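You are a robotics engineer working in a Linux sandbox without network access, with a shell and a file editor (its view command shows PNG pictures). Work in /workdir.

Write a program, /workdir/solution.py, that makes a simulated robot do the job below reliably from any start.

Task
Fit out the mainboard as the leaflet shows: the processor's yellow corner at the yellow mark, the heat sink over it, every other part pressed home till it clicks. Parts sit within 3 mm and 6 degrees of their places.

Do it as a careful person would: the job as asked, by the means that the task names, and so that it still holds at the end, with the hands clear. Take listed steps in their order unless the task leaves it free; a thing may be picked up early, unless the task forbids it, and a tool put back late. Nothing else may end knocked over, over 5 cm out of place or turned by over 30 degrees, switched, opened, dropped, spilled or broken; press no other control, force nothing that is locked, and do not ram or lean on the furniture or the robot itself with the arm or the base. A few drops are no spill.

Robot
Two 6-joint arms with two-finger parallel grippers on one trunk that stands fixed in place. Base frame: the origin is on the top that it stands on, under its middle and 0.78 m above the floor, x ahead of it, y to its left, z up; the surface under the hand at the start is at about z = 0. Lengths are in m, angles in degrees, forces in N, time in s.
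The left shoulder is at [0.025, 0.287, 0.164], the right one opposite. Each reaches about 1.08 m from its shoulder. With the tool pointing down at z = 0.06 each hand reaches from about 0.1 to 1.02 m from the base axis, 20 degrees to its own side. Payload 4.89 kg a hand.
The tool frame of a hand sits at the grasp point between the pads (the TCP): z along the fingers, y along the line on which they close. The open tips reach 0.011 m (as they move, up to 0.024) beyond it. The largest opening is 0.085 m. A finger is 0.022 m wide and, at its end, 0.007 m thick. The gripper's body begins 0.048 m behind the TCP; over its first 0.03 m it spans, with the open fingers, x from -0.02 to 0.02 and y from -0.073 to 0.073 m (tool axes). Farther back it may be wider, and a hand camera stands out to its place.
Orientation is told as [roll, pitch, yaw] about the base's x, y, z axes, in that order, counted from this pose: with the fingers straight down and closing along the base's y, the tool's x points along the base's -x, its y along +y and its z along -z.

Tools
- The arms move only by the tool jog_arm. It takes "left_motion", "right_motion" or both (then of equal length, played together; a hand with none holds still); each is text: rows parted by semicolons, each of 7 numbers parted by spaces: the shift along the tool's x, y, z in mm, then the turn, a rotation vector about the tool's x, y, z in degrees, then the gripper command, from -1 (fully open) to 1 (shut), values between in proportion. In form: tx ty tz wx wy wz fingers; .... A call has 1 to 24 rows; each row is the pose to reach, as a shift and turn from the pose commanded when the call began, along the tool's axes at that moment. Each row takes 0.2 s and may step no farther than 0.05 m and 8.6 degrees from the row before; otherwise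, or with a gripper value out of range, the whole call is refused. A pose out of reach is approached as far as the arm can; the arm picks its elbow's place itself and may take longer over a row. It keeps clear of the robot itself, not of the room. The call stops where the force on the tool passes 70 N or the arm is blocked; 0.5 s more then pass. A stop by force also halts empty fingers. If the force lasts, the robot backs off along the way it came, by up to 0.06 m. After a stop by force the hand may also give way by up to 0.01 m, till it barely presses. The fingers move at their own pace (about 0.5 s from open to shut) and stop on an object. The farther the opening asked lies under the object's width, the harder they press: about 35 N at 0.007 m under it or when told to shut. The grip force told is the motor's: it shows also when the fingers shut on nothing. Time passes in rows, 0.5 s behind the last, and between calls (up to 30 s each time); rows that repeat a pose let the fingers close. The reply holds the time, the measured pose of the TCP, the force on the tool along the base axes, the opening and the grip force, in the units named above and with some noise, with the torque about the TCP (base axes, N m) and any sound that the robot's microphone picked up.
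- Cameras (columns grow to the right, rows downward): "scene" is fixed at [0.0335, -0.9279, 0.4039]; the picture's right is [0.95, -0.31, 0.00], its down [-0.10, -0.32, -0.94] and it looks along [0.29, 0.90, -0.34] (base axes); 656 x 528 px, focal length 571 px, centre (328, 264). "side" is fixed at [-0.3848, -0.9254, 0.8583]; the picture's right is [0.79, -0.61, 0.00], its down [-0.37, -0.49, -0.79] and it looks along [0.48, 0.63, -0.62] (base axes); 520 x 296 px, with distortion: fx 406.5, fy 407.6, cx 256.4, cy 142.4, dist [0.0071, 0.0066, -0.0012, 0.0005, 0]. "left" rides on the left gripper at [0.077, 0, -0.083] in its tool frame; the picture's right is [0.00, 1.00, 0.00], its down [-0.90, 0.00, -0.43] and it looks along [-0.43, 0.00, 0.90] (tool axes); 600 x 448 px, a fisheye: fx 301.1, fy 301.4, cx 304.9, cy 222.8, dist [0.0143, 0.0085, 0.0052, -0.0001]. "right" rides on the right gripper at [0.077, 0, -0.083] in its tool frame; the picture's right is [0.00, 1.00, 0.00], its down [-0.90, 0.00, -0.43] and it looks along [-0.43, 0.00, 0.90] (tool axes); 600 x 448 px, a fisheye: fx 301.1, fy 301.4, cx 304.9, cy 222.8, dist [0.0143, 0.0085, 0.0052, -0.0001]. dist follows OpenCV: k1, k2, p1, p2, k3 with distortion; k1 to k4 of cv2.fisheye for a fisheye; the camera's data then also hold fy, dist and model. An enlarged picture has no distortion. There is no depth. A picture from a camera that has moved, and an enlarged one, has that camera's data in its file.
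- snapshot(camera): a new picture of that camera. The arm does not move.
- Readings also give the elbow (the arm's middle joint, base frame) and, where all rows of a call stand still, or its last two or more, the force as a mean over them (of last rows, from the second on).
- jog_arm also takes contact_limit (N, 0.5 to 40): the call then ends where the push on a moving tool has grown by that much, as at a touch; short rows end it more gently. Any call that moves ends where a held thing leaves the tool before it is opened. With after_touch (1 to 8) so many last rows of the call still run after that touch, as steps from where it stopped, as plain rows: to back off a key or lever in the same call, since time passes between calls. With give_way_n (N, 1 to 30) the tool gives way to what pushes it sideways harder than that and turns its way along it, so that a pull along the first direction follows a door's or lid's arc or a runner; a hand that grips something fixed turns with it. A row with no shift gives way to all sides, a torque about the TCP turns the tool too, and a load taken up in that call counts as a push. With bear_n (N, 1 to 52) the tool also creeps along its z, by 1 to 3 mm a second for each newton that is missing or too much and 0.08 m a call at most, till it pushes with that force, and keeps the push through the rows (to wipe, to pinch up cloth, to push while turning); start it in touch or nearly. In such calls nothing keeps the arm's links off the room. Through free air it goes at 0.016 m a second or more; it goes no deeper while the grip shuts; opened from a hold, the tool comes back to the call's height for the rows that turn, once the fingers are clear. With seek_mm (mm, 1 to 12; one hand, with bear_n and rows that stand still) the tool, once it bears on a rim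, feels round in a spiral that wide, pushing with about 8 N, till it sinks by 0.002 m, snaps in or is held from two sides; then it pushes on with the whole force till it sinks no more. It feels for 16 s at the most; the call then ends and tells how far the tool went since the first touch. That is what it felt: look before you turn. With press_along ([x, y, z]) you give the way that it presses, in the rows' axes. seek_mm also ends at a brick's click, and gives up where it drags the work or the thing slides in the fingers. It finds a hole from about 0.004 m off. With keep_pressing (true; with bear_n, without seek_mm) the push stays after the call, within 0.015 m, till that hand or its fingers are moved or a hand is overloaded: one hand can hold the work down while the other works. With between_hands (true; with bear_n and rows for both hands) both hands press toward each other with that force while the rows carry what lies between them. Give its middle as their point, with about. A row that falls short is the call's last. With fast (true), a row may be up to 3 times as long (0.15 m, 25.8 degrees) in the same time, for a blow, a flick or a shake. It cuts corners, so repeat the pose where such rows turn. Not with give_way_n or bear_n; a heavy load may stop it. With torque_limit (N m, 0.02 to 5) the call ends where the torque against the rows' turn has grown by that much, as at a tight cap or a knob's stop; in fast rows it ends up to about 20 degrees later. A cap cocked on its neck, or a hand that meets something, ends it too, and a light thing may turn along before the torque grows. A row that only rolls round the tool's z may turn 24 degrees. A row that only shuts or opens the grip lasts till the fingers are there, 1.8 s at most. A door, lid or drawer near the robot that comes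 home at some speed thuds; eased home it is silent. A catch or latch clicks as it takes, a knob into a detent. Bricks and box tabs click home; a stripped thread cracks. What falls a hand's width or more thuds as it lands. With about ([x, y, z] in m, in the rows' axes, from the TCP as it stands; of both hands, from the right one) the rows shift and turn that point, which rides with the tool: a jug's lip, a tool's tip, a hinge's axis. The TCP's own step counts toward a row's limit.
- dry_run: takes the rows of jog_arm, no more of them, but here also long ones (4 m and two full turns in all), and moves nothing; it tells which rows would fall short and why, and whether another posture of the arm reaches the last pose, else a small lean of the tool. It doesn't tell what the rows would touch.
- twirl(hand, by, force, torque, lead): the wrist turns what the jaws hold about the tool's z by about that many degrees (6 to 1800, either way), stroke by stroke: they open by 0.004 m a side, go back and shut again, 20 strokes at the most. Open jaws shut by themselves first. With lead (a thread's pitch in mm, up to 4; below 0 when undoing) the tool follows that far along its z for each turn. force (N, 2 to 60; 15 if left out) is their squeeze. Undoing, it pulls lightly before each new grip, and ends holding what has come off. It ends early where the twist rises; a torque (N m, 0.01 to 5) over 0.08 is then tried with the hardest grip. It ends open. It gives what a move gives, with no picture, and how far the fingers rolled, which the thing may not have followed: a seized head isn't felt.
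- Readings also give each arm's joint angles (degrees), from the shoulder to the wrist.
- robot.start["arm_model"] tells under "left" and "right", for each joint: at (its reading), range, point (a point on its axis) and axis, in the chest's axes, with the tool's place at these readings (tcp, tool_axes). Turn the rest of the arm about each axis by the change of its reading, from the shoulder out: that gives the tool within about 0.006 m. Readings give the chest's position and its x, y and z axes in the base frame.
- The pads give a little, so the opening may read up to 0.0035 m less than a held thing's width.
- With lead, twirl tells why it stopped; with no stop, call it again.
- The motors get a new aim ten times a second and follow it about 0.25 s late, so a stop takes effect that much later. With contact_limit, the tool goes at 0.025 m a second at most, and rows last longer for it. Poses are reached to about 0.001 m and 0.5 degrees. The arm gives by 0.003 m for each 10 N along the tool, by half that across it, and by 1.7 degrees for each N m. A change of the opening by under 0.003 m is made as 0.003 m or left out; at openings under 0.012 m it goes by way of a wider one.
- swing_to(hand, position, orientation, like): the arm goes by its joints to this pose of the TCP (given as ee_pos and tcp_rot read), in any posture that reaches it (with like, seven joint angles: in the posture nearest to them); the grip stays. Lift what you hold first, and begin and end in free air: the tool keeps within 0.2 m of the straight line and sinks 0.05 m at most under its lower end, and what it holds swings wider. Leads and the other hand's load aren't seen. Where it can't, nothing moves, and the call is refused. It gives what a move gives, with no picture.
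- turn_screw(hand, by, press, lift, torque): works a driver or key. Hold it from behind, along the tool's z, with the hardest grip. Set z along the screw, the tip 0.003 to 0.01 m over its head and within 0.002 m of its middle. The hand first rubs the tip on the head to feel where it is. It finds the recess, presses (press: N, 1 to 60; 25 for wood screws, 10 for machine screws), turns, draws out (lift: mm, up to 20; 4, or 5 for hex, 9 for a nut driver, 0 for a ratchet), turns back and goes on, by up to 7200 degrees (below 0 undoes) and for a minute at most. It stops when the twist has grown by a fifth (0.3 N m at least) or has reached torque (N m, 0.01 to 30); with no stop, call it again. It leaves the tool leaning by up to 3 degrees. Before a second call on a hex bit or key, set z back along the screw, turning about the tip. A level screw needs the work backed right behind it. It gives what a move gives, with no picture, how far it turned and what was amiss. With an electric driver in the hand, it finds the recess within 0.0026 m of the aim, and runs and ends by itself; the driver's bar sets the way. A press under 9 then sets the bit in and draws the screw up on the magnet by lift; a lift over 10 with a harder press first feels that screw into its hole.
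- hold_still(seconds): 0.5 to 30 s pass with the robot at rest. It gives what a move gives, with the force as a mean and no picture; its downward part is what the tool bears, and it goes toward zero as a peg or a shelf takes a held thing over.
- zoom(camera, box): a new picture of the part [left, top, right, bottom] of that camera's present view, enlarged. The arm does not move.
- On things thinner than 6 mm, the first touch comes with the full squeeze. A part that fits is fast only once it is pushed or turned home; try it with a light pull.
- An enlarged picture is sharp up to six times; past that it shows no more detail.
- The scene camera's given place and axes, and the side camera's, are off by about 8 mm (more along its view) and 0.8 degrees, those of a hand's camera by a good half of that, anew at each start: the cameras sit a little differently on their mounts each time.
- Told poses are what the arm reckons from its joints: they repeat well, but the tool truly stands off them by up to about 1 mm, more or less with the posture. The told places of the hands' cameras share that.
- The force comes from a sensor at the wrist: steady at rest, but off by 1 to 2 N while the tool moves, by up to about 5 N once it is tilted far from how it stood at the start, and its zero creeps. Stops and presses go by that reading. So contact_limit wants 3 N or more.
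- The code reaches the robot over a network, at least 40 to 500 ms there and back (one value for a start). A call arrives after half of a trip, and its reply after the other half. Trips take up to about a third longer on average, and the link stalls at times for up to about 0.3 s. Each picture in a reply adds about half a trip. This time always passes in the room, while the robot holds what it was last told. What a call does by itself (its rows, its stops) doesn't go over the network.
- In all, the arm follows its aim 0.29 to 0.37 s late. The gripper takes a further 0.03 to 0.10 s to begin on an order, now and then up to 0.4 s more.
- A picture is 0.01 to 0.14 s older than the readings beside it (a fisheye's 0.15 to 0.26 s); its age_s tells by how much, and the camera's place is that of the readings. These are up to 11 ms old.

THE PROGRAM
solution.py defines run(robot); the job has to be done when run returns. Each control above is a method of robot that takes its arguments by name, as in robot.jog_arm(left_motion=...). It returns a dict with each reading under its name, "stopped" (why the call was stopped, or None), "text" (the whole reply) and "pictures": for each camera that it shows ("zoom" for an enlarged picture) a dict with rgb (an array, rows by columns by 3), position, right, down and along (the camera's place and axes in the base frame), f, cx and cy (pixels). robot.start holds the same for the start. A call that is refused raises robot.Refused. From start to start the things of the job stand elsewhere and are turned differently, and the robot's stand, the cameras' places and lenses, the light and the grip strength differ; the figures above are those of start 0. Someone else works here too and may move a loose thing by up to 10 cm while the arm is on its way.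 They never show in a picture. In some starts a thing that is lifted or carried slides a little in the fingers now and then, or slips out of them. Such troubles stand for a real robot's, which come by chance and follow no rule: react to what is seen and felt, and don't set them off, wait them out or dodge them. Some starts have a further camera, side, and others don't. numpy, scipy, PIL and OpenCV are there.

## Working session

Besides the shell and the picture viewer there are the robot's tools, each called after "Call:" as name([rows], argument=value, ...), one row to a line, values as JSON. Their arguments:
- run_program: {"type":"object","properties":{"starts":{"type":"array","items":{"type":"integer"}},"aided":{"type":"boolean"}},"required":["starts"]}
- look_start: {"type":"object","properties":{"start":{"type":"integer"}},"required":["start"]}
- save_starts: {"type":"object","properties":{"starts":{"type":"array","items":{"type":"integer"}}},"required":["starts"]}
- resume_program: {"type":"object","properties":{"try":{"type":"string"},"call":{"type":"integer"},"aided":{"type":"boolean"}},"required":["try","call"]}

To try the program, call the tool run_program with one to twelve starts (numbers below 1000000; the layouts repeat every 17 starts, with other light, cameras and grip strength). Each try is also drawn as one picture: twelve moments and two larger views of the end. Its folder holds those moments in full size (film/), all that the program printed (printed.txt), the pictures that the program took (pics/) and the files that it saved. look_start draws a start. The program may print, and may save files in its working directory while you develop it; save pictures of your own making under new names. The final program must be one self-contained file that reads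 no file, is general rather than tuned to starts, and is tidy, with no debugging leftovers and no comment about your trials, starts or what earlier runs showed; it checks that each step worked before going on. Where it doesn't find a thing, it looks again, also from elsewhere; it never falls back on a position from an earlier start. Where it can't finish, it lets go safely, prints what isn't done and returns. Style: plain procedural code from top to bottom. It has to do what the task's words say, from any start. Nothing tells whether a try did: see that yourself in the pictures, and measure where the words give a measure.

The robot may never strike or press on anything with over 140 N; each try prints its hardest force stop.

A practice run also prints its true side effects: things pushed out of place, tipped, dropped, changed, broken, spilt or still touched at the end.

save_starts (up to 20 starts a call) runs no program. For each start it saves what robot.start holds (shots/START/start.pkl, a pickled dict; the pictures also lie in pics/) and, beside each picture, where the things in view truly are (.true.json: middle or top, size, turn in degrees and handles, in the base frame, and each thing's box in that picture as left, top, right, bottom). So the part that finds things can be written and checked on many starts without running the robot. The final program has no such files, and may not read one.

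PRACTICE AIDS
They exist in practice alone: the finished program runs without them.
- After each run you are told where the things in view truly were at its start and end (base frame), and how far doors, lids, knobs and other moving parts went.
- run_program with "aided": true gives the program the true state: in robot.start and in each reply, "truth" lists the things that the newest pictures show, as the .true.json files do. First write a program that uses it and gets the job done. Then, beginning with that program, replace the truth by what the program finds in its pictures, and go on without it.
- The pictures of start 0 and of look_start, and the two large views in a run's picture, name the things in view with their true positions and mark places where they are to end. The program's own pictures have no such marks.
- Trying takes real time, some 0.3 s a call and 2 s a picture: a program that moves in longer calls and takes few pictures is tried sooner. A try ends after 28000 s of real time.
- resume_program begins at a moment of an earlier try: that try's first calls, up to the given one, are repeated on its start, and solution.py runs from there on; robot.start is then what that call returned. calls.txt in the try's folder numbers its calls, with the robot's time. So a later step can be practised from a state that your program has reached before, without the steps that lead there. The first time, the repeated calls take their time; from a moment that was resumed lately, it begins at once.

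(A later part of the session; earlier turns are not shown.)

```bash
cd /workdir; ls; cat src/a_geom.py src/b_fit.py
```

```text
ba.py
base.py
cal_left_1.npy
cal_right_1.npy
dev.py
e1.py
grid.py
m1.py
m2.py
m3.py
meas.py
mont.py
pics
runs
shots
solution.py
src
start0
sweep.py
v
"""Fits out the mainboard as its leaflet shows.

Lengths are in mm, angles in degrees, poses are 4 x 4 matrices in the base frame.
"""
import cv2
import numpy as np
from scipy.optimize import least_squares
from scipy.spatial import ConvexHull, cKDTree
from scipy.spatial.transform import Rotation

# ---------------------------------------------------------------- poses

EX, EY, EZ = np.eye(3)


def unit(v):
    v = np.asarray(v, float)
    return v / (np.linalg.norm(v, axis=-1, keepdims=True) + 1e-12)


def shift(x=0.0, y=0.0, z=0.0):
    pose = np.eye(4)
    pose[:3, 3] = x, y, z
    return pose


def turn(axis, degrees):
    pose = np.eye(4)
    pose[:3, :3] = Rotation.from_rotvec(unit(axis) * degrees, degrees=True).as_matrix()
    return pose


def frame(origin, x_axis, z_axis):
    """The pose with this z axis, and its x axis as near to the given one as can be."""
    z = unit(z_axis)
    x = unit(x_axis - z * (z @ x_axis))
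    pose = shift(*origin)
    pose[:3, :3] = np.column_stack([x, np.cross(z, x), z])
    return pose


def inverse(pose):
    back = np.eye(4)
    back[:3, :3] = pose[:3, :3].T
    back[:3, 3] = -pose[:3, :3].T @ pose[:3, 3]
    return back


def apply(pose, points):
    return np.asarray(points, float) @ pose[:3, :3].T + pose[:3, 3]


def from_step(step):
    """The pose for a shift (mm) and a rotation vector (degrees)."""
    pose = shift(*step[:3])
    pose[:3, :3] = Rotation.from_rotvec(step[3:], degrees=True).as_matrix()
    return pose


def to_step(pose):
    return np.r_[pose[:3, 3], Rotation.from_matrix(pose[:3, :3]).as_rotvec(degrees=True)]


def angle_between(a, b):
    return np.degrees(np.arccos(np.clip(unit(a) @ unit(b), -1, 1)))


def heading(v):
    return np.degrees(np.arctan2(v[1], v[0]))


def wrapped(degrees, period=360.0):
    return (degrees + period / 2) % period - period / 2


# ---------------------------------------------------------------- shapes made of convex pieces


def box(x0, x1, y0, y1, z0, z1):
    return np.array([[x, y, z] for x in (x0, x1) for y in (y0, y1) for z in (z0, z1)], float)


def block(x, y, length, width, z0, z1):
    return box(x - length / 2, x + length / 2, y - width / 2, y + width / 2, z0, z1)


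def cone(r0, r1, z0, z1, x=0.0, y=0.0, sides=24):
    a = np.arange(sides) * 2 * np.pi / sides
    return np.vstack([np.c_[x + r * np.cos(a), y + r * np.sin(a), np.full(sides, z)] for r, z in ((r0, z0), (r1, z1))])


def prism(outline, z0, z1):
    return np.array([[x, y, z] for x, y in outline for z in (z0, z1)], float)


def make_shape(pieces, spacing=1.0):
    """Lists each convex piece's planes, and points along its edges with the normals of the two faces there."""
    corners = np.vstack(pieces)
    planes, rows, first = [], [], 0
    for number, piece in enumerate(pieces):
        hull = ConvexHull(piece)
        planes.append(np.unique(hull.equations.round(5), axis=0))
        for a, neighbours in enumerate(hull.neighbors):
            for k, b in enumerate(neighbours):
                n1, n2 = hull.equations[a, :3], hull.equations[b, :3]
                if b > a and n1 @ n2 < 0.9999:
                    i, j = np.delete(hull.simplices[a], k)
                    count = max(1, round(np.linalg.norm(piece[i] - piece[j]) / spacing))
                    rows += [[first + i, first + j, (n + 0.5) / count, number, *n1, *n2] for n in range(count)]
        first += len(piece)
    rows = np.array(rows)
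    ends, share = rows[:, :2].astype(int), rows[:, 2:3]
    start, stop = corners[ends[:, 0]], corners[ends[:, 1]]
    return dict(pieces=pieces, corners=corners, planes=planes, ends=ends, share=share, piece=rows[:, 3].astype(int),
                points=start + share * (stop - start), along=unit(stop - start), n1=rows[:, 4:7], n2=rows[:, 7:10])


def entry_depth(planes, origins, rays):
    """How far along each ray it enters a convex piece; infinite where it misses."""
    slope = rays @ planes[:, :3].T
    height = origins @ planes[:, :3].T + planes[:, 3]
    t = -height / np.where(np.abs(slope) < 1e-9, 1e-9, slope)
    enter = np.where(slope < 0, t, -np.inf).max(axis=1)
    leave = np.where(slope > -1e-9, t, np.inf).min(axis=1)
    return np.where((enter < leave) & (leave > 0), enter, np.inf)


def hidden(shape, pose, points, eye):
    """Which of these points the shape hides from the eye."""
    back = inverse(pose)
    points, eye = apply(back, points), apply(back, eye)
    blocked = np.zeros(len(points), bool)
    for planes in shape["planes"]:
        blocked |= entry_depth(planes, points, eye - points) < 1
    return blocked


# ---------------------------------------------------------------- pictures and fitting shapes to them


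def project(view, points):
    q = apply(inverse(view["pose"]), points)
    flat = q[..., :2] / np.maximum(q[..., 2:], 1e-6)
    if "dist" in view:
        r = np.hypot(q[..., 0], q[..., 1])[..., None] + 1e-9
        theta = np.arctan2(r, q[..., 2:])
        flat = q[..., :2] / r * theta * np.polyval([*view["dist"][::-1], 1], theta ** 2)
    return flat * view["f"] + view["centre"]


def rays(view, pixels):
    """Directions, in the base frame, of the rays through these pixels of an enlarged picture."""
    flat = (np.asarray(pixels, float) - view["centre"]) / view["f"]
    return unit(np.concatenate([flat, np.ones(flat.shape[:-1] + (1,))], axis=-1)) @ view["pose"][:3, :3].T


def on_level(view, pixels, z):
    eye, ray = view["pose"][:3, 3], rays(view, pixels)
    return eye + ray * (z - eye[2]) / ray[..., 2:]


def in_picture(view, pixels, margin=3):
    rows, columns = view["rgb"].shape[:2]
    return (pixels >= margin).all(axis=-1) & (pixels[..., 0] < columns - margin) & (pixels[..., 1] < rows - margin)


def sample(image, pixels):
    grid = pixels.reshape(pixels.shape[0], -1, 2).astype(np.float32)
    values = cv2.remap(image, grid, None, cv2.INTER_LINEAR, borderMode=cv2.BORDER_REPLICATE)
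    return values.reshape(pixels.shape[:-1] + image.shape[2:])


def edge_image(view):
    """The picture on a scale on which edges between dark faces count too."""
    if "edges" not in view:
        view["edges"] = np.sqrt(cv2.GaussianBlur(view["rgb"].astype(np.float32), (0, 0), 0.9) + 8)
    return view["edges"]


def visible_edges(shape, pose, view):
    """Numbers of the shape's edge points that this picture shows."""
    eye = view["pose"][:3, 3]
    to_eye = unit(apply(inverse(pose), eye) - shape["points"])
    facing1, facing2 = (np.sum(shape[n] * to_eye, axis=1) for n in ("n1", "n2"))
    crease = (np.sum(shape["n1"] * shape["n2"], axis=1) < 0.8) & (facing1 > 0) & (facing2 > 0)
    chosen = np.flatnonzero((crease | (facing1 * facing2 < 0)) & (np.abs(np.sum(shape["along"] * to_eye, axis=1)) < 0.97))
    chosen = chosen[in_picture(view, project(view, apply(pose, shape["points"][chosen])))]
    lifted = apply(pose, shape["points"][chosen] + 0.06 * unit(shape["n1"] + shape["n2"])[chosen])
    covered = hidden(shape, pose, lifted, eye)
    for other, other_pose in view["covers"]:
        covered |= hidden(other, other_pose, lifted, eye)
    return chosen[~covered]


def match_edges(shape, pose, view, chosen, reach):
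    """Looks across each edge point, as far as reach, for the picture's edge.

    Gives the normal of the plane through the eye and the edge found, and how clear that edge is (0 to 1).
    """
    points = apply(pose, shape["points"][chosen])
    at = project(view, points)
    along = unit(project(view, points + 0.1 * shape["along"][chosen] @ pose[:3, :3].T) - at)
    across = np.c_[-along[:, 1], along[:, 0]]
    span = max(2.5, reach * view["f"] / np.median(np.linalg.norm(points - view["pose"][:3, 3], axis=1)))
    offsets = np.arange(-np.ceil(span) - 2, np.ceil(span) + 3)
    line = at[:, None] + offsets[:, None] * across[:, None]
    profile = sum(sample(edge_image(view), line + s * along[:, None]) for s in (-2, 0, 2)) / 3
    slope = np.linalg.norm(profile[:, 2:] - profile[:, :-2], axis=2) / 2
    before, middle, after = slope[:, :-2], slope[:, 1:-1], slope[:, 2:]
    clear = np.where((middle >= before) & (middle > after), middle ** 2 / (middle ** 2 + 0.2 ** 2), 0)
    best = np.argmax(clear * np.exp(-(offsets[2:-2] / span) ** 2), axis=1)
    before, middle, after, clear = (a[np.arange(len(best)), best] for a in (before, middle, after, clear))
    fraction = np.clip((before - after) / (2 * (before - 2 * middle + after) - 1e-9), -0.5, 0.5)
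    found = at + (offsets[2:-2][best] + fraction)[:, None] * across
    return unit(np.cross(rays(view, found), rays(view, found + along))), clear


def fit_edges(shape, pose, views, slack, reaches=(2.0, 1.2, 0.7, 0.5), axes=None):
    """Moves the shape till its edges lie on the pictures' edges.

    slack tells how far it may well be off: three shifts and three turns about the given axes (else its own).
    Gives the pose, and the share of its edges that the pictures bear out.
    """
    axes = pose if axes is None else axes
    moved, score = np.zeros(6), 0.0
    stiffness = np.diag(1 / np.maximum(np.array(slack, float), 1e-3) ** 2)
    for reach in reaches:
        seen = []
        for view in views:
            chosen = visible_edges(shape, pose, view)
            if len(chosen) > 3:
                seen.append((chosen, *match_edges(shape, pose, view, chosen, reach),
                             np.tile(view["pose"][:3, 3], (len(chosen), 1))))
        if not seen:
            return pose, 0.0
        chosen, normals, clear, eyes = (np.concatenate(column) for column in zip(*seen))
        for _ in range(5):
            points = apply(pose, shape["points"][chosen])
            miss = np.sum(normals * (points - eyes), axis=1)
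            weight = clear / (1 + (miss / (0.4 * reach)) ** 2) ** 2 / 0.5 ** 2
            local = normals @ axes[:3, :3]
            slopes = np.c_[local, np.radians(np.cross(apply(inverse(axes), points), local))]
            step = -np.linalg.solve(slopes.T @ (slopes * weight[:, None]) + stiffness,
                                    slopes.T @ (weight * miss) + stiffness @ moved)
            pose = axes @ from_step(step) @ inverse(axes) @ pose
            moved += step
        score = np.mean(clear * np.exp(-(miss / 0.35) ** 2))
    return pose, score
```

```bash
cd /workdir; cat base.py dev.py ba.py; cat m1.py m2.py m3.py | head -300; ls runs shots/0 shots/0/pics v
```

```text
import numpy as np, cv2, pickle, time
from scipy.spatial.transform import Rotation as Rot
R0=np.diag([-1.,1,-1])
def Rof(rpy): return Rot.from_euler('xyz',rpy,degrees=True).as_matrix()@R0
def rpy_of(R): return Rot.from_matrix(R@R0).as_euler('xyz',degrees=True)
class S: pass
def init(robot):
    S.robot=robot; S.last=robot.start; S.grip={'left':-1,'right':-1}
def pose(h):
    return np.array(S.last[h+'_ee_pos'],float),Rof(S.last[h+'_tcp_rot'])
def move(h,p,R=None,g=None,step=0.045,**kw):
    if g is not None: S.grip[h]=g
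    for _ in range(6):
        p0,Ra=pose(h)
        if R is None: R=Ra
        d=Ra.T@(np.array(p)-p0); w=Rot.from_matrix(Ra.T@R).as_rotvec(degrees=True)
        n=max(1,int(np.ceil(max(np.linalg.norm(d)/step,np.linalg.norm(w)/8))))
        rows=[' '.join('%.2f'%v for v in [*(d*1000*i/n),*(w*i/n)])+' %.3f'%S.grip[h] for i in range(1,min(n,24)+1)]
        S.last=S.robot.jog_arm(**{h+'_motion':'; '.join(rows)},**kw)
        if n<=24 or S.last['stopped']: break
    return S.last
def save(name,pic):
    cv2.imwrite(name+'.png',pic['rgb'][:,:,::-1]); pickle.dump(dict(pic),open(name+'.pkl','wb'))
CAM_P=np.array([0.077,0,-0.083]); CAM_R=np.array([[0,1,0],[-0.9033,0,-0.4292],[-0.4292,0,0.9033]]).T
def proj(pic,P):
    P=np.atleast_2d(np.array(P,float))-pic['position']
    x,y,z=P@pic['right'],P@pic['down'],P@pic['along']
    if pic.get('model')=='fisheye':
        r=np.hypot(x,y)+1e-12; th=np.arctan2(r,z); k=pic['dist']
        d=th*(1+k[0]*th**2+k[1]*th**4+k[2]*th**6+k[3]*th**8)
        return np.c_[pic['cx']+pic['f']*d*x/r,pic['cy']+pic['fy']*d*y/r]
    return np.c_[pic['cx']+pic['f']*x/z,pic['cy']+pic['f']*y/z]
def campic(h):
    p,R=pose(h); C=R@CAM_R; d=dict(S.robot.start['pictures'][h])
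    d.update(position=p+R@CAM_P,right=C[:,0],down=C[:,1],along=C[:,2]); return d
def zoom_on(h,P,rad):
    c=campic(h); pts=[np.array(P)+rad*(a*c['right']+b*c['down']) for a in(-1,1) for b in(-1,1)]
    uv=proj(c,pts); b=[*uv.min(0),*uv.max(0)]
    b=[max(0,b[0]),max(0,b[1]),min(600,b[2]),min(448,b[3])]
    r=S.robot.zoom(camera=h,box=[float(x) for x in b]); return r['pictures']['zoom']
def cam_to(h,C,pitch=25.4,yaw=0,roll=0):
    R=Rof([roll,pitch,yaw]); return move(h,np.array(C)-R@CAM_P,R)
def save(name,pic):
    pic=dict(pic)
    for h in('left','right'): pic[h+'_pose']=pose(h); pic[h+'_width']=S.last[h+'_width']; pic[h+'_q']=S.last[h+'_joint angles']
    cv2.imwrite(name+'.png',pic['rgb'][:,:,::-1]); pickle.dump(pic,open(name+'.pkl','wb'))
def aim(h,P,dist,pitch,yaw,up=0,roll=0):
    R=Rot.from_euler('z',yaw,degrees=True).as_matrix()@Rof([roll,pitch,0]); C=R@CAM_R
    d=C[:,2]*np.cos(np.radians(up))-C[:,1]*np.sin(np.radians(up))
    r=move(h,np.array(P)-d*dist-R@CAM_P,R)
    S.last=S.robot.hold_still(seconds=0.5)
    if r['stopped']: print('STOP',r['stopped'])
import pickle,glob
for _f in ('a_geom','b_fit'): exec(open(f'/workdir/src/{_f}.py').read())
from ba import pose_of
CAL={h:np.load(f'/workdir/cal_{h}_1.npy') for h in('left','right')}
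def oldview(f,h):
    p=pickle.load(open(f,'rb')); o,C=pose_of(p,CAL[h]); T=np.eye(4); T[:3,:3]=C; T[:3,3]=o*1000
    return dict(rgb=p['rgb'],pose=T,f=p['f'],centre=np.array([p['cx']-.5,p['cy']-.5]),covers=[],raw=p)
def overlay(view,items,scale=1,gain=1.3):
    im=(255*(view['rgb'][:,:,::-1]/255.)**(1/gain)).astype('u1'); im=cv2.resize(im,None,fx=scale,fy=scale,interpolation=cv2.INTER_CUBIC)
    for it in items:
        shape,pose=it[:2]; col=it[2] if len(it)>2 else (255,0,255)
        for u in project(view,apply(pose,shape['points'][visible_edges(shape,pose,view)])):
            u=(u+.5)*scale-.5; cv2.circle(im,(int(u[0]*16),int(u[1]*16)),12,col,-1,cv2.LINE_AA,4)
    return im
def sheet(ims,cols,out='/workdir/v/t.png',size=None):
    if size: ims=[cv2.resize(i,None,fx=size/max(i.shape),fy=size/max(i.shape),interpolation=cv2.INTER_AREA) for i in ims]
    H=max(i.shape[0] for i in ims); W=max(i.shape[1] for i in ims)
    ims=[np.pad(i,((0,H-i.shape[0]+2),(0,W-i.shape[1]+2),(0,0))) for i in ims]
    while len(ims)%cols: ims.append(np.zeros_like(ims[0]))
    cv2.imwrite(out,np.vstack([np.hstack(ims[i:i+cols]) for i in range(0,len(ims),cols)]))
def fit_params(gen,par,views,reaches=(2,1.5,1,.7,.5,.4),spacing=0.7,pervw=0.0):
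    """gen(**par)-> list of pieces in the base frame"""
    names=list(par); x=np.array([par[k] for k in names],float); x0=x.copy(); I=np.eye(4)
    for reach in reaches:
        sh=make_shape(gen(**dict(zip(names,x))),spacing); seen=[]
        for k,v in enumerate(views):
            ch=visible_edges(sh,I,v)
            if len(ch)>3: seen.append((ch,*match_edges(sh,I,v,ch,reach),np.tile(v['pose'][:3,3],(len(ch),1))))
        ch,N,cl,E=(np.concatenate(c) for c in zip(*seen))
        def res(x):
            V=np.vstack(gen(**dict(zip(names,x)))); e=sh['ends'][ch]; P=V[e[:,0]]+sh['share'][ch]*(V[e[:,1]]-V[e[:,0]])
            return np.r_[np.sum(N*(P-E),1)*np.sqrt(cl),(x-x0)*0.03]
        x=least_squares(res,x,loss='cauchy',f_scale=0.25*reach,max_nfev=8).x
    r=res(x)[:len(ch)]
    print({k:round(float(v),2) for k,v in zip(names,x)},'score %.2f'%np.mean(cl*np.exp(-(r/.35)**2)))
    return make_shape(gen(**dict(zip(names,x))),1.0)
def placed(pieces,x,y,z=0,yaw=0,T=None):
    M=shift(x,y,z)@turn(EZ,yaw)@(np.eye(4) if T is None else T); return [apply(M,p) for p in pieces]
np.set_printoptions(suppress=True,precision=2,linewidth=160)
import numpy as np,cv2,pickle,sys
from scipy.spatial.transform import Rotation as Rot
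from scipy.optimize import least_squares
def load(f): return pickle.load(open(f,'rb'))
def pose_of(p,x):
    C=np.c_[p['right'],p['down'],p['along']]; U,_,Vt=np.linalg.svd(C); C=U@Vt
    return p['position']+C@x[:3], C@Rot.from_rotvec(x[3:6]).as_matrix()
def ortho(p,x,c,z,half,res):
    o,C=pose_of(p,x); n=int(2*half/res); g=(np.arange(n)-n/2+.5)*res
    X,Y=np.meshgrid(g,g,indexing='ij'); P=np.stack([c[0]-X,c[1]-Y,np.full_like(X,z)],-1)
    q=(P-o)@C; u=p['cx']+p['f']*q[...,0]/q[...,2]; v=p['cy']+p['f']*q[...,1]/q[...,2]
    return cv2.remap(p['rgb'],u.astype('f4'),v.astype('f4'),cv2.INTER_LINEAR),u,v
def calib(pics,c,off=0.0,verbose=True):
    x=np.zeros(6); sift=cv2.SIFT_create(3000,contrastThreshold=0.02); F=[]
    for p in pics:
        im,u,v=ortho(p,x,c,0.011,0.09,0.0002)
        g=cv2.cvtColor(im,cv2.COLOR_RGB2GRAY); kp,_=sift.detectAndCompute(g,None)
        kp={(round(k.pt[0],1),round(k.pt[1],1)):cv2.KeyPoint(k.pt[0],k.pt[1],k.size,0,k.response,k.octave) for k in kp}
        kp,de=sift.compute(g,list(kp.values()))
        pts=np.array([k.pt for k in kp],'f4')
        uv=np.c_[cv2.remap(u.astype('f4'),pts[None,:,0]-.25,pts[None,:,1]-.25,1)[0],cv2.remap(v.astype('f4'),pts[None,:,0]-.25,pts[None,:,1]-.25,1)[0]]
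        F.append((pts,de,uv))
    bf=cv2.BFMatcher(); tr={}
    for j in range(1,len(pics)):
        for m,n in bf.knnMatch(F[0][1],F[j][1],k=2):
            if m.distance<0.7*n.distance and np.linalg.norm(F[0][0][m.queryIdx]-F[j][0][m.trainIdx])<100:
                tr.setdefault(m.queryIdx,[(0,F[0][2][m.queryIdx])]).append((j,F[j][2][m.trainIdx]))
    tr=[t for t in tr.values() if len(t)>=6]
    I=np.array([i for i,t in enumerate(tr) for _ in t]); J=np.array([j for t in tr for j,_ in t]); UV=np.array([u for t in tr for _,u in t])+off
    K=np.array([[p['f'],p['cx'],p['cy']] for p in pics])[J]
    d=np.c_[(UV-K[:,1:])/K[:,:1],np.ones(len(J))]; d/=np.linalg.norm(d,axis=1)[:,None]
    w=np.ones(len(J))
    def res(x,ret=False):
        oc=[pose_of(p,x) for p in pics]
        O=np.array([a for a,_ in oc]); C=np.array([b for _,b in oc])
        if len(x)>6: O=O+x[6:].reshape(-1,3)
        D=np.einsum('nij,nj->ni',C[J],d); M=np.eye(3)-D[:,:,None]*D[:,None,:]
        A=np.zeros((len(tr),3,3)); b=np.zeros((len(tr),3))
        np.add.at(A,I,M*w[:,None,None]); np.add.at(b,I,np.einsum('nij,nj->ni',M,O[J])*w[:,None])
        X=np.linalg.solve(A,b[...,None])[...,0]; r=np.einsum('nij,nj->ni',M,X[I]-O[J])*1000
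        if ret: return r,X
        return np.r_[(r*np.sqrt(w)[:,None]).ravel(),x[6:]*1000*0.3]
    for s in (3,1,.5,.3,.2):
        x=least_squares(res,x,x_scale=1e-3).x; r,X=res(x,True); e=np.linalg.norm(r,axis=1); w=1/(1+(e/s)**2)**2
    if verbose:
        print(len(tr),'tracks',x[:3]*1000,np.degrees(x[3:]),'med',np.median(e))
        for j in range(len(pics)): print(j,(J==j).sum(),np.median(r[J==j],axis=0).round(2),np.median(e[J==j]).round(2))
        h,b=np.histogram(X[:,2]*1000,np.arange(5,20,0.25)); print([(float(a),int(c)) for a,c in zip(b,h) if c>3])
    return x,X
if __name__=='__main__':
  for h in('left','right'):
    pics=[load(f'runs/005_start1/{h}{i}.pkl') for i in range(14)]
    print(pics[0]['f'])
    for off in (0,0.5):
        x,X=calib(pics,[0.36,0],off,off==0.5); print(off,x[:3]*1000,np.degrees(x[3:]))
    np.save(f'cal_{h}_1.npy',x)
from dev import *
d='runs/006_start1/'; I=np.eye(4); ims=[]
def do(n,gen,par,ks=(0,1,2,3),h='right',show=(0,1),**kw):
    vs=[oldview(d+f'{n}{k}.pkl',h) for k in ks]; print(n,end=' '); sh=fit_params(gen,par,vs,**kw)
    for k in show: ims.append(overlay(vs[k],[(sh,I)]))
do('cpu',lambda x,y,z,yaw,a,t,lx,ly,h,tx,ty,tl: placed([block(0,0,a,a,0,t),block(0,0,lx,ly,t,h),prism([(-tx,ty),(-tx+tl,ty),(-tx,ty-tl)],h,h+.1)],x,y,z,yaw),dict(x=280,y=-222,z=15,yaw=0,a=37.5,t=1.6,lx=36.5,ly=29,h=4.5,tx=17,ty=13.5,tl=11),show=(1,))
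do('cell',lambda x,y,z,r,h: placed([cone(r,r,0,h)],x,y,z),dict(x=280,y=-280,z=15,r=10,h=3.2),show=(1,))
def sink(x,y,yaw,a,t,c,z0,z1,z2,r,z3,g,w,hr):
    P=[block(0,0,a,a,0,t),block(0,0,c,c,z0,z1),cone(r,r,z1,z3)]
    for sx in(-1,1):
        for sy in(-1,1): P+=[box(sx*c/2,sx*(c/2-g),sy*c/2,sy*(c/2-w),z1,z2),box(sx*c/2,sx*(c/2-w),sy*c/2,sy*(c/2-g),z1,z2),cone(hr,hr,t,t+.05,40*sx,40*sy,12)]
        P+=[cone(hr,hr,t,t+.05,0,40*sx,12)]
    return placed(P,x,y,0,yaw)
do('sink',sink,dict(x=480,y=-250,yaw=6,a=96,t=3,c=56,z0=27,z1=30,z2=35,r=12,z3=30.5,g=10,w=3,hr=3),show=(0,1))
do('fan',lambda x,y,yaw,a,h,r,R,h2: placed([block(0,0,a,a,0,h),cone(R,R,h,h+.05),cone(r,r,h,h+h2)],x,y,0,yaw),dict(x=554,y=-406,yaw=171,a=50,h=15,r=9,R=23.5,h2=.1),show=(1,))
def fins(a,b,h,t,f,n): return [block(0,0,a,b,0,t)]+[block(0,y,a,f,t,h) for y in np.linspace(-b/2+f/2,b/2-f/2,n)]
do('chip',lambda x,y,yaw,a,b,h,t,f: placed(fins(a,b,h,t,f,9),x,y,0,yaw),dict(x=149,y=-237,yaw=21+90,a=34,b=34,h=18,t=2.5,f=1.3),show=(2,))
do('reg',lambda x,y,z,yaw,a,b,h,t,f: placed(fins(a,b,h,t,f,11),x,y,z,yaw,turn(EY,90)@shift(0,0,-12)),dict(x=361,y=-356,z=15,yaw=135,a=14,b=42,h=24,t=2.5,f=1.3),ks=(0,1,3),show=(1,))
do('beep',lambda x,y,z,yaw,r,l,s,q: placed([cone(r,r,0,l),cone(q,q,-s+1,0),cone(q-.8,q,-s,-s+1)],x,y,z,yaw,turn(EY,90)@shift(0,0,-3.5)),dict(x=214,y=-201,z=7,yaw=0,r=7,l=12.5,s=5.5,q=2.4),show=(2,))
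do('pin',lambda x,y,z,yaw,r,r2,a,b,l,s,q: placed([cone(r,r,b,l-.8),cone(r,r-.8,l-.8,l),cone(r2,r,a,b),cone(r2,r2,0,a),cone(q,q,-s+1.5,0),cone(q-.9,q,-s,-s+1.5)],x,y,z,yaw,turn(EY,90)@shift(0,0,-8)),dict(x=374,y=-466,z=7,yaw=-43,r=7,r2=5.5,a=8,b=10,l=24,s=8,q=2),ks=(0,1,3),show=(2,))
sheet(ims,3,size=500)
from dev import *
I=np.eye(4); ims=[]
def do(n,gen,par,ks=(0,1,2,3),h='right',show=(),d='runs/006_start1/',names=None,**kw):
    vs=[oldview(d+f'{m}{k}.pkl',h) for m in (names or [n]) for k in ks]; print(n,end=' '); sh=fit_params(gen,par,vs,**kw)
    for k in show: ims.append(overlay(vs[k],[(sh,I)]))
sm=(.7,.5,.4,.3)
def fins(a,b,h,t,f,n): return [block(0,0,a,b,0,t)]+[block(0,y,a,f,t,h) for y in np.linspace(-b/2+f/2,b/2-f/2,n)]
def slot(x,y,l,w,g,h): return [block(x,y,l,w,0,h),block(x,y,l-2*g,w-2*g,h-1.6,h+.02)]
def well(a,b,z,ha,hb,c):
    # four chamfered walls; outer a x b, hole ha x hb, top z, chamfer c
    P=[]
    for s in(-1,1):
        P+=[np.array([[x,s*yy,zz] for x in(-a/2,a/2) for yy,zz in((b/2,z-7),(b/2,z),(hb/2+c,z),(hb/2,z-c),(hb/2,z-7))])]
        P+=[np.array([[s*xx,y,zz] for y in(-hb/2,hb/2) for xx,zz in((a/2,z-7),(a/2,z),(ha/2+c,z),(ha/2,z-c),(ha/2,z-7))])]
    return P
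if __name__=='__main__':
  do('cpu',lambda x,y,z,yaw,a,t,lx,ly,h,tx,ty,tl: placed([block(0,0,a,a,0,t),block(0,0,lx,ly,t,h),prism([(-tx,ty),(-tx+tl,ty),(-tx,ty-tl)],h,h+.1)],x,y,z,yaw),dict(x=279.7,y=-221.3,z=14.7,yaw=-.3,a=37.5,t=1.6,lx=36,ly=29,h=4.4,tx=17,ty=13.5,tl=11),reaches=sm,show=(1,))
  do('reg',lambda x,y,z,yaw,a,b,h,t,f: placed(fins(a,b,h,t,f,11),x,y,z,yaw,turn(EY,90)@shift(0,0,-12)),dict(x=360,y=-354.8,z=14.7,yaw=134.4,a=13.8,b=42,h=23.8,t=2.5,f=1.4),ks=(0,1,3),reaches=sm)
  do('pin',lambda x,y,z,yaw,r,r2,a,b,l,s,q: placed([cone(r,r,b,l-.8),cone(r,r-.8,l-.8,l),cone(r2,r,a,b),cone(r2,r2,0,a),cone(q,q,-s+1.5,0),cone(q-.9,q,-s,-s+1.5)],x,y,z,yaw,turn(EY,90)@shift(0,0,-8)),dict(x=373.6,y=-465.3,z=6.7,yaw=-43.5,r=7,r2=5.5,a=8,b=10,l=24,s=8,q=2),ks=(0,1),reaches=sm,show=(1,))
  do('sock',lambda x,y,yaw,z,a,h,c,p: placed(well(a,a,z,h,h,c),x,y,0,yaw)+placed(well(a,a,z,h,h,c),x,y+p,0,yaw),dict(x=382,y=-285,yaw=0,z=17,a=11,h=5,c=1.6,p=36),ks=(0,1,3),show=(0,1),reaches=(3,2,1.5,1,.7,.5))
  D='runs/007_start1/'; kw=dict(h='left',d=D)
  do('pin',lambda x,y,z,a,h,c: placed(well(a,a,z,h,h,c),x,y),dict(x=354.5,y=39.8,z=21,a=10.6,h=4.6,c=1.6),show=(1,),**kw,reaches=(1,.7,.5,.4))
  def cpu(x,y,yaw,z,g,a,z1,z2,zp,tx,tl,tz,sz):
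      P=[block(0,0,a,a,12,z1),block(0,0,g,g,z1,z),prism([(-tx,tx),(-tx+tl,tx),(-tx,tx-tl)],12,tz)]
      for s in(-1,1):
          P+=[cone(2.5,1.2,zp-2.5,zp,0,40*s,12)]
          for t in(-1,1): P+=[box(s*a/2,s*12,t*a/2,t*(a/2-1.5),z1,z2),box(s*a/2,s*(a/2-1.5),t*a/2,t*12,z1,z2),block(40*s,40*t,10.6,10.6,12,sz)]
      return placed(P,x,y,0,yaw)
  do('cpu',cpu,dict(x=394.7,y=0,yaw=.3,z=16.9,g=34,a=44.4,z1=16.5,z2=20,zp=32,tx=34,tl=16,tz=13,sz=21),show=(2,),**kw,reaches=(1.5,1,.7,.5,.4))
  def clips(x,y,a,b,pa,pb,zp,zc,g):
      P=[block(0,0,pa,pb,12,zp)]
      for s in(-1,1):
          for t in(-1,1): P+=[box(s*a/2,s*(a/2-g),t*b/2,t*(b/2-1),12,zc),box(s*a/2,s*(a/2-1),t*b/2,t*(b/2-g),12,zc)]
      return placed(P,x,y)
  do('reg',lambda x,y,y2,a,b,pa,pb,zp,zc,g:clips(x,y,a,b,pa,pb,zp,zc,g)+clips(x,y2,a,b,pa,pb,zp,zc,g),dict(x=459.7,y=25.7,y2=-26,a=19.2,b=47.2,pa=11,pb=38,zp=14,zc=18,g=7),show=(1,),**kw,reaches=(1.5,1,.7,.5,.4))
  do('chip',clips,dict(x=279.5,y=-80,a=39.2,b=39.2,pa=31,pb=30,zp=14,zc=18,g=7),show=(1,),**kw,reaches=(1.5,1,.7,.5,.4))
  do('chip',lambda x,y,z,a,h,c: placed(well(a,a,z,h,h,c),x,y),dict(x=303.5,y=-46,z=19,a=11.6,h=5.6,c=1.6),**kw,reaches=(1,.7,.5,.4))
  do('cell',lambda x,y,z,r,q,zc,rc: [cone(r,r,12,z,x,y),cone(q,q,z,z+.1,x,y,12)]+[p for k in range(4) for p in placed([box(rc-1.3,rc,-2.5,2.5,12,zc)],x,y,0,45+90*k)],dict(x=265.7,y=-26,z=16.5,r=8.5,q=4,zc=20,rc=13.2),show=(1,),**kw,reaches=(1,.7,.5,.4))
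  sheet(ims,3,size=500)
from m2 import *
D='runs/007_start1/'; kw=dict(h='left',d=D); R=(1.5,1,.7,.5,.4)
def sl(x,y,l,w,z,z0=12,yaw=0): return placed([block(0,0,l,w,z0,z)],x,y,0,yaw)
do('mem',lambda x,y,y2,l,w,z,lz,lx: [p for yy in(y,y2) for p in sl(x,yy,l,w,z)+[block(lx,yy,6,7,12,lz)]],dict(x=389.7,y=66,y2=88,l=139.8,w=7.8,z=20,lz=23,lx=316.5),names=['memA','memB'],show=(6,),reaches=R,**kw)
do('slot',lambda x,y,l,w,z,x2,y2,l2,z2: sl(x,y,l,w,z,yaw=90)+sl(x2,y2,l2,w,z2,yaw=90),dict(x=299.6,y=46.9,l=91,w=8.3,z=22,x2=259.6,y2=72,l2=40.6,z2=22),names=['slotA','slotB'],show=(1,),reaches=R,**kw)
do('hold',lambda x,y,l,w,z,x2,y2,l2,z0,yaw,px,py,pa,pb: sl(x,y,l,w,z,z0,90+yaw)+sl(x2,y2,l2,w,z,z0,90+yaw)+placed([block(0,0,pa,pb,0,z0)],px,py,0,yaw),dict(x=494.5,y=271,l=91,w=8.3,z=16,x2=456.5,y2=284.5,l2=41,z0=7,yaw=.3,px=476,py=280,pa=80,pb=170),ks=(0,1,2),show=(1,),reaches=(2.5,)+R,**kw)
do('sock',lambda x,y,yaw,z,a,h,c,p,a2: placed(well(a2,a2,z,h+1,h+1,c),x,y-p,0,yaw)+placed(well(a,a,z,h,h,c),x,y,0,yaw),dict(x=379.2,y=-253,yaw=0,z=17,a=10.6,h=4.8,c=1.3,p=36,a2=10.6),ks=(0,1,3),show=(0,1),reaches=(2,1.5,1,.7,.5))
def card(x,y,z,yaw,pit,rol,tab,th,y0,y1,top,b0,b1,bx0,bx1,bt):
    P=[box(-.8,.8,-tab/2,tab/2,0,th),box(-.8,.8,y0,y1,th,top),box(bx0,bx1,y1,y1+bt,b0,b1)]
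    return placed(P,x,y,z,yaw,turn(EX,pit)@turn(EY,rol-90))
do('blue',card,dict(x=419.7,y=419.7,z=15.2,yaw=13,pit=0,rol=0,tab=83,th=9,y0=-64,y1=77,top=57,b0=6,b1=68,bx0=-16,bx1=2,bt=1.5),h='left',show=(1,),reaches=(3,2.5)+R)
do('yel',card,dict(x=195.3,y=406.5,z=15.2,yaw=204.5,pit=0,rol=0,tab=33,th=9,y0=-37,y1=52,top=53,b0=6,b1=65,bx0=-16,bx1=2,bt=1.5),h='left',show=(2,),reaches=(3,2.5)+R)
def rack(x,y,yaw,p,l,t,z0,z1,wl,sz,sl_,pz,pa,pb):
    P=[block(0,0,pa,pb,0,pz)]
    for k in range(4):
        yy=(k-1.5)*p; P+=[box(-l/2,-l/2+wl,yy-t/2,yy+t/2,z0,z1),box(-l/2+wl,l/2,yy-t/2,yy+t/2,z0,z1),block(0,yy,sl_,7.8,pz,sz)]
    return placed(P,x,y,0,yaw)
do('mem',rack,dict(x=330,y=243.5,yaw=-4,p=27,l=133,t=5,z0=17,z1=44,wl=20,sz=15,sl_=140,pz=7,pa=156,pb=112),h='left',show=(1,2),reaches=(2,)+R)
sheet(ims,3,size=560)
runs:
002_start1
003_start1
004_start1
005_start1
006_start1
007_start1

shots/0:
pics
start.pkl

shots/0/pics:
000_left.json
000_left.png
000_left.true.json
000_right.json
000_right.png
000_right.true.json
000_scene.json
000_scene.png
000_scene.true.json
000_side.json
000_side.png
000_side.true.json

v:
m0.png
m1.png
m2.png
m3.png
m4.png
m5.png
t.png
t2.png
t3.png
```

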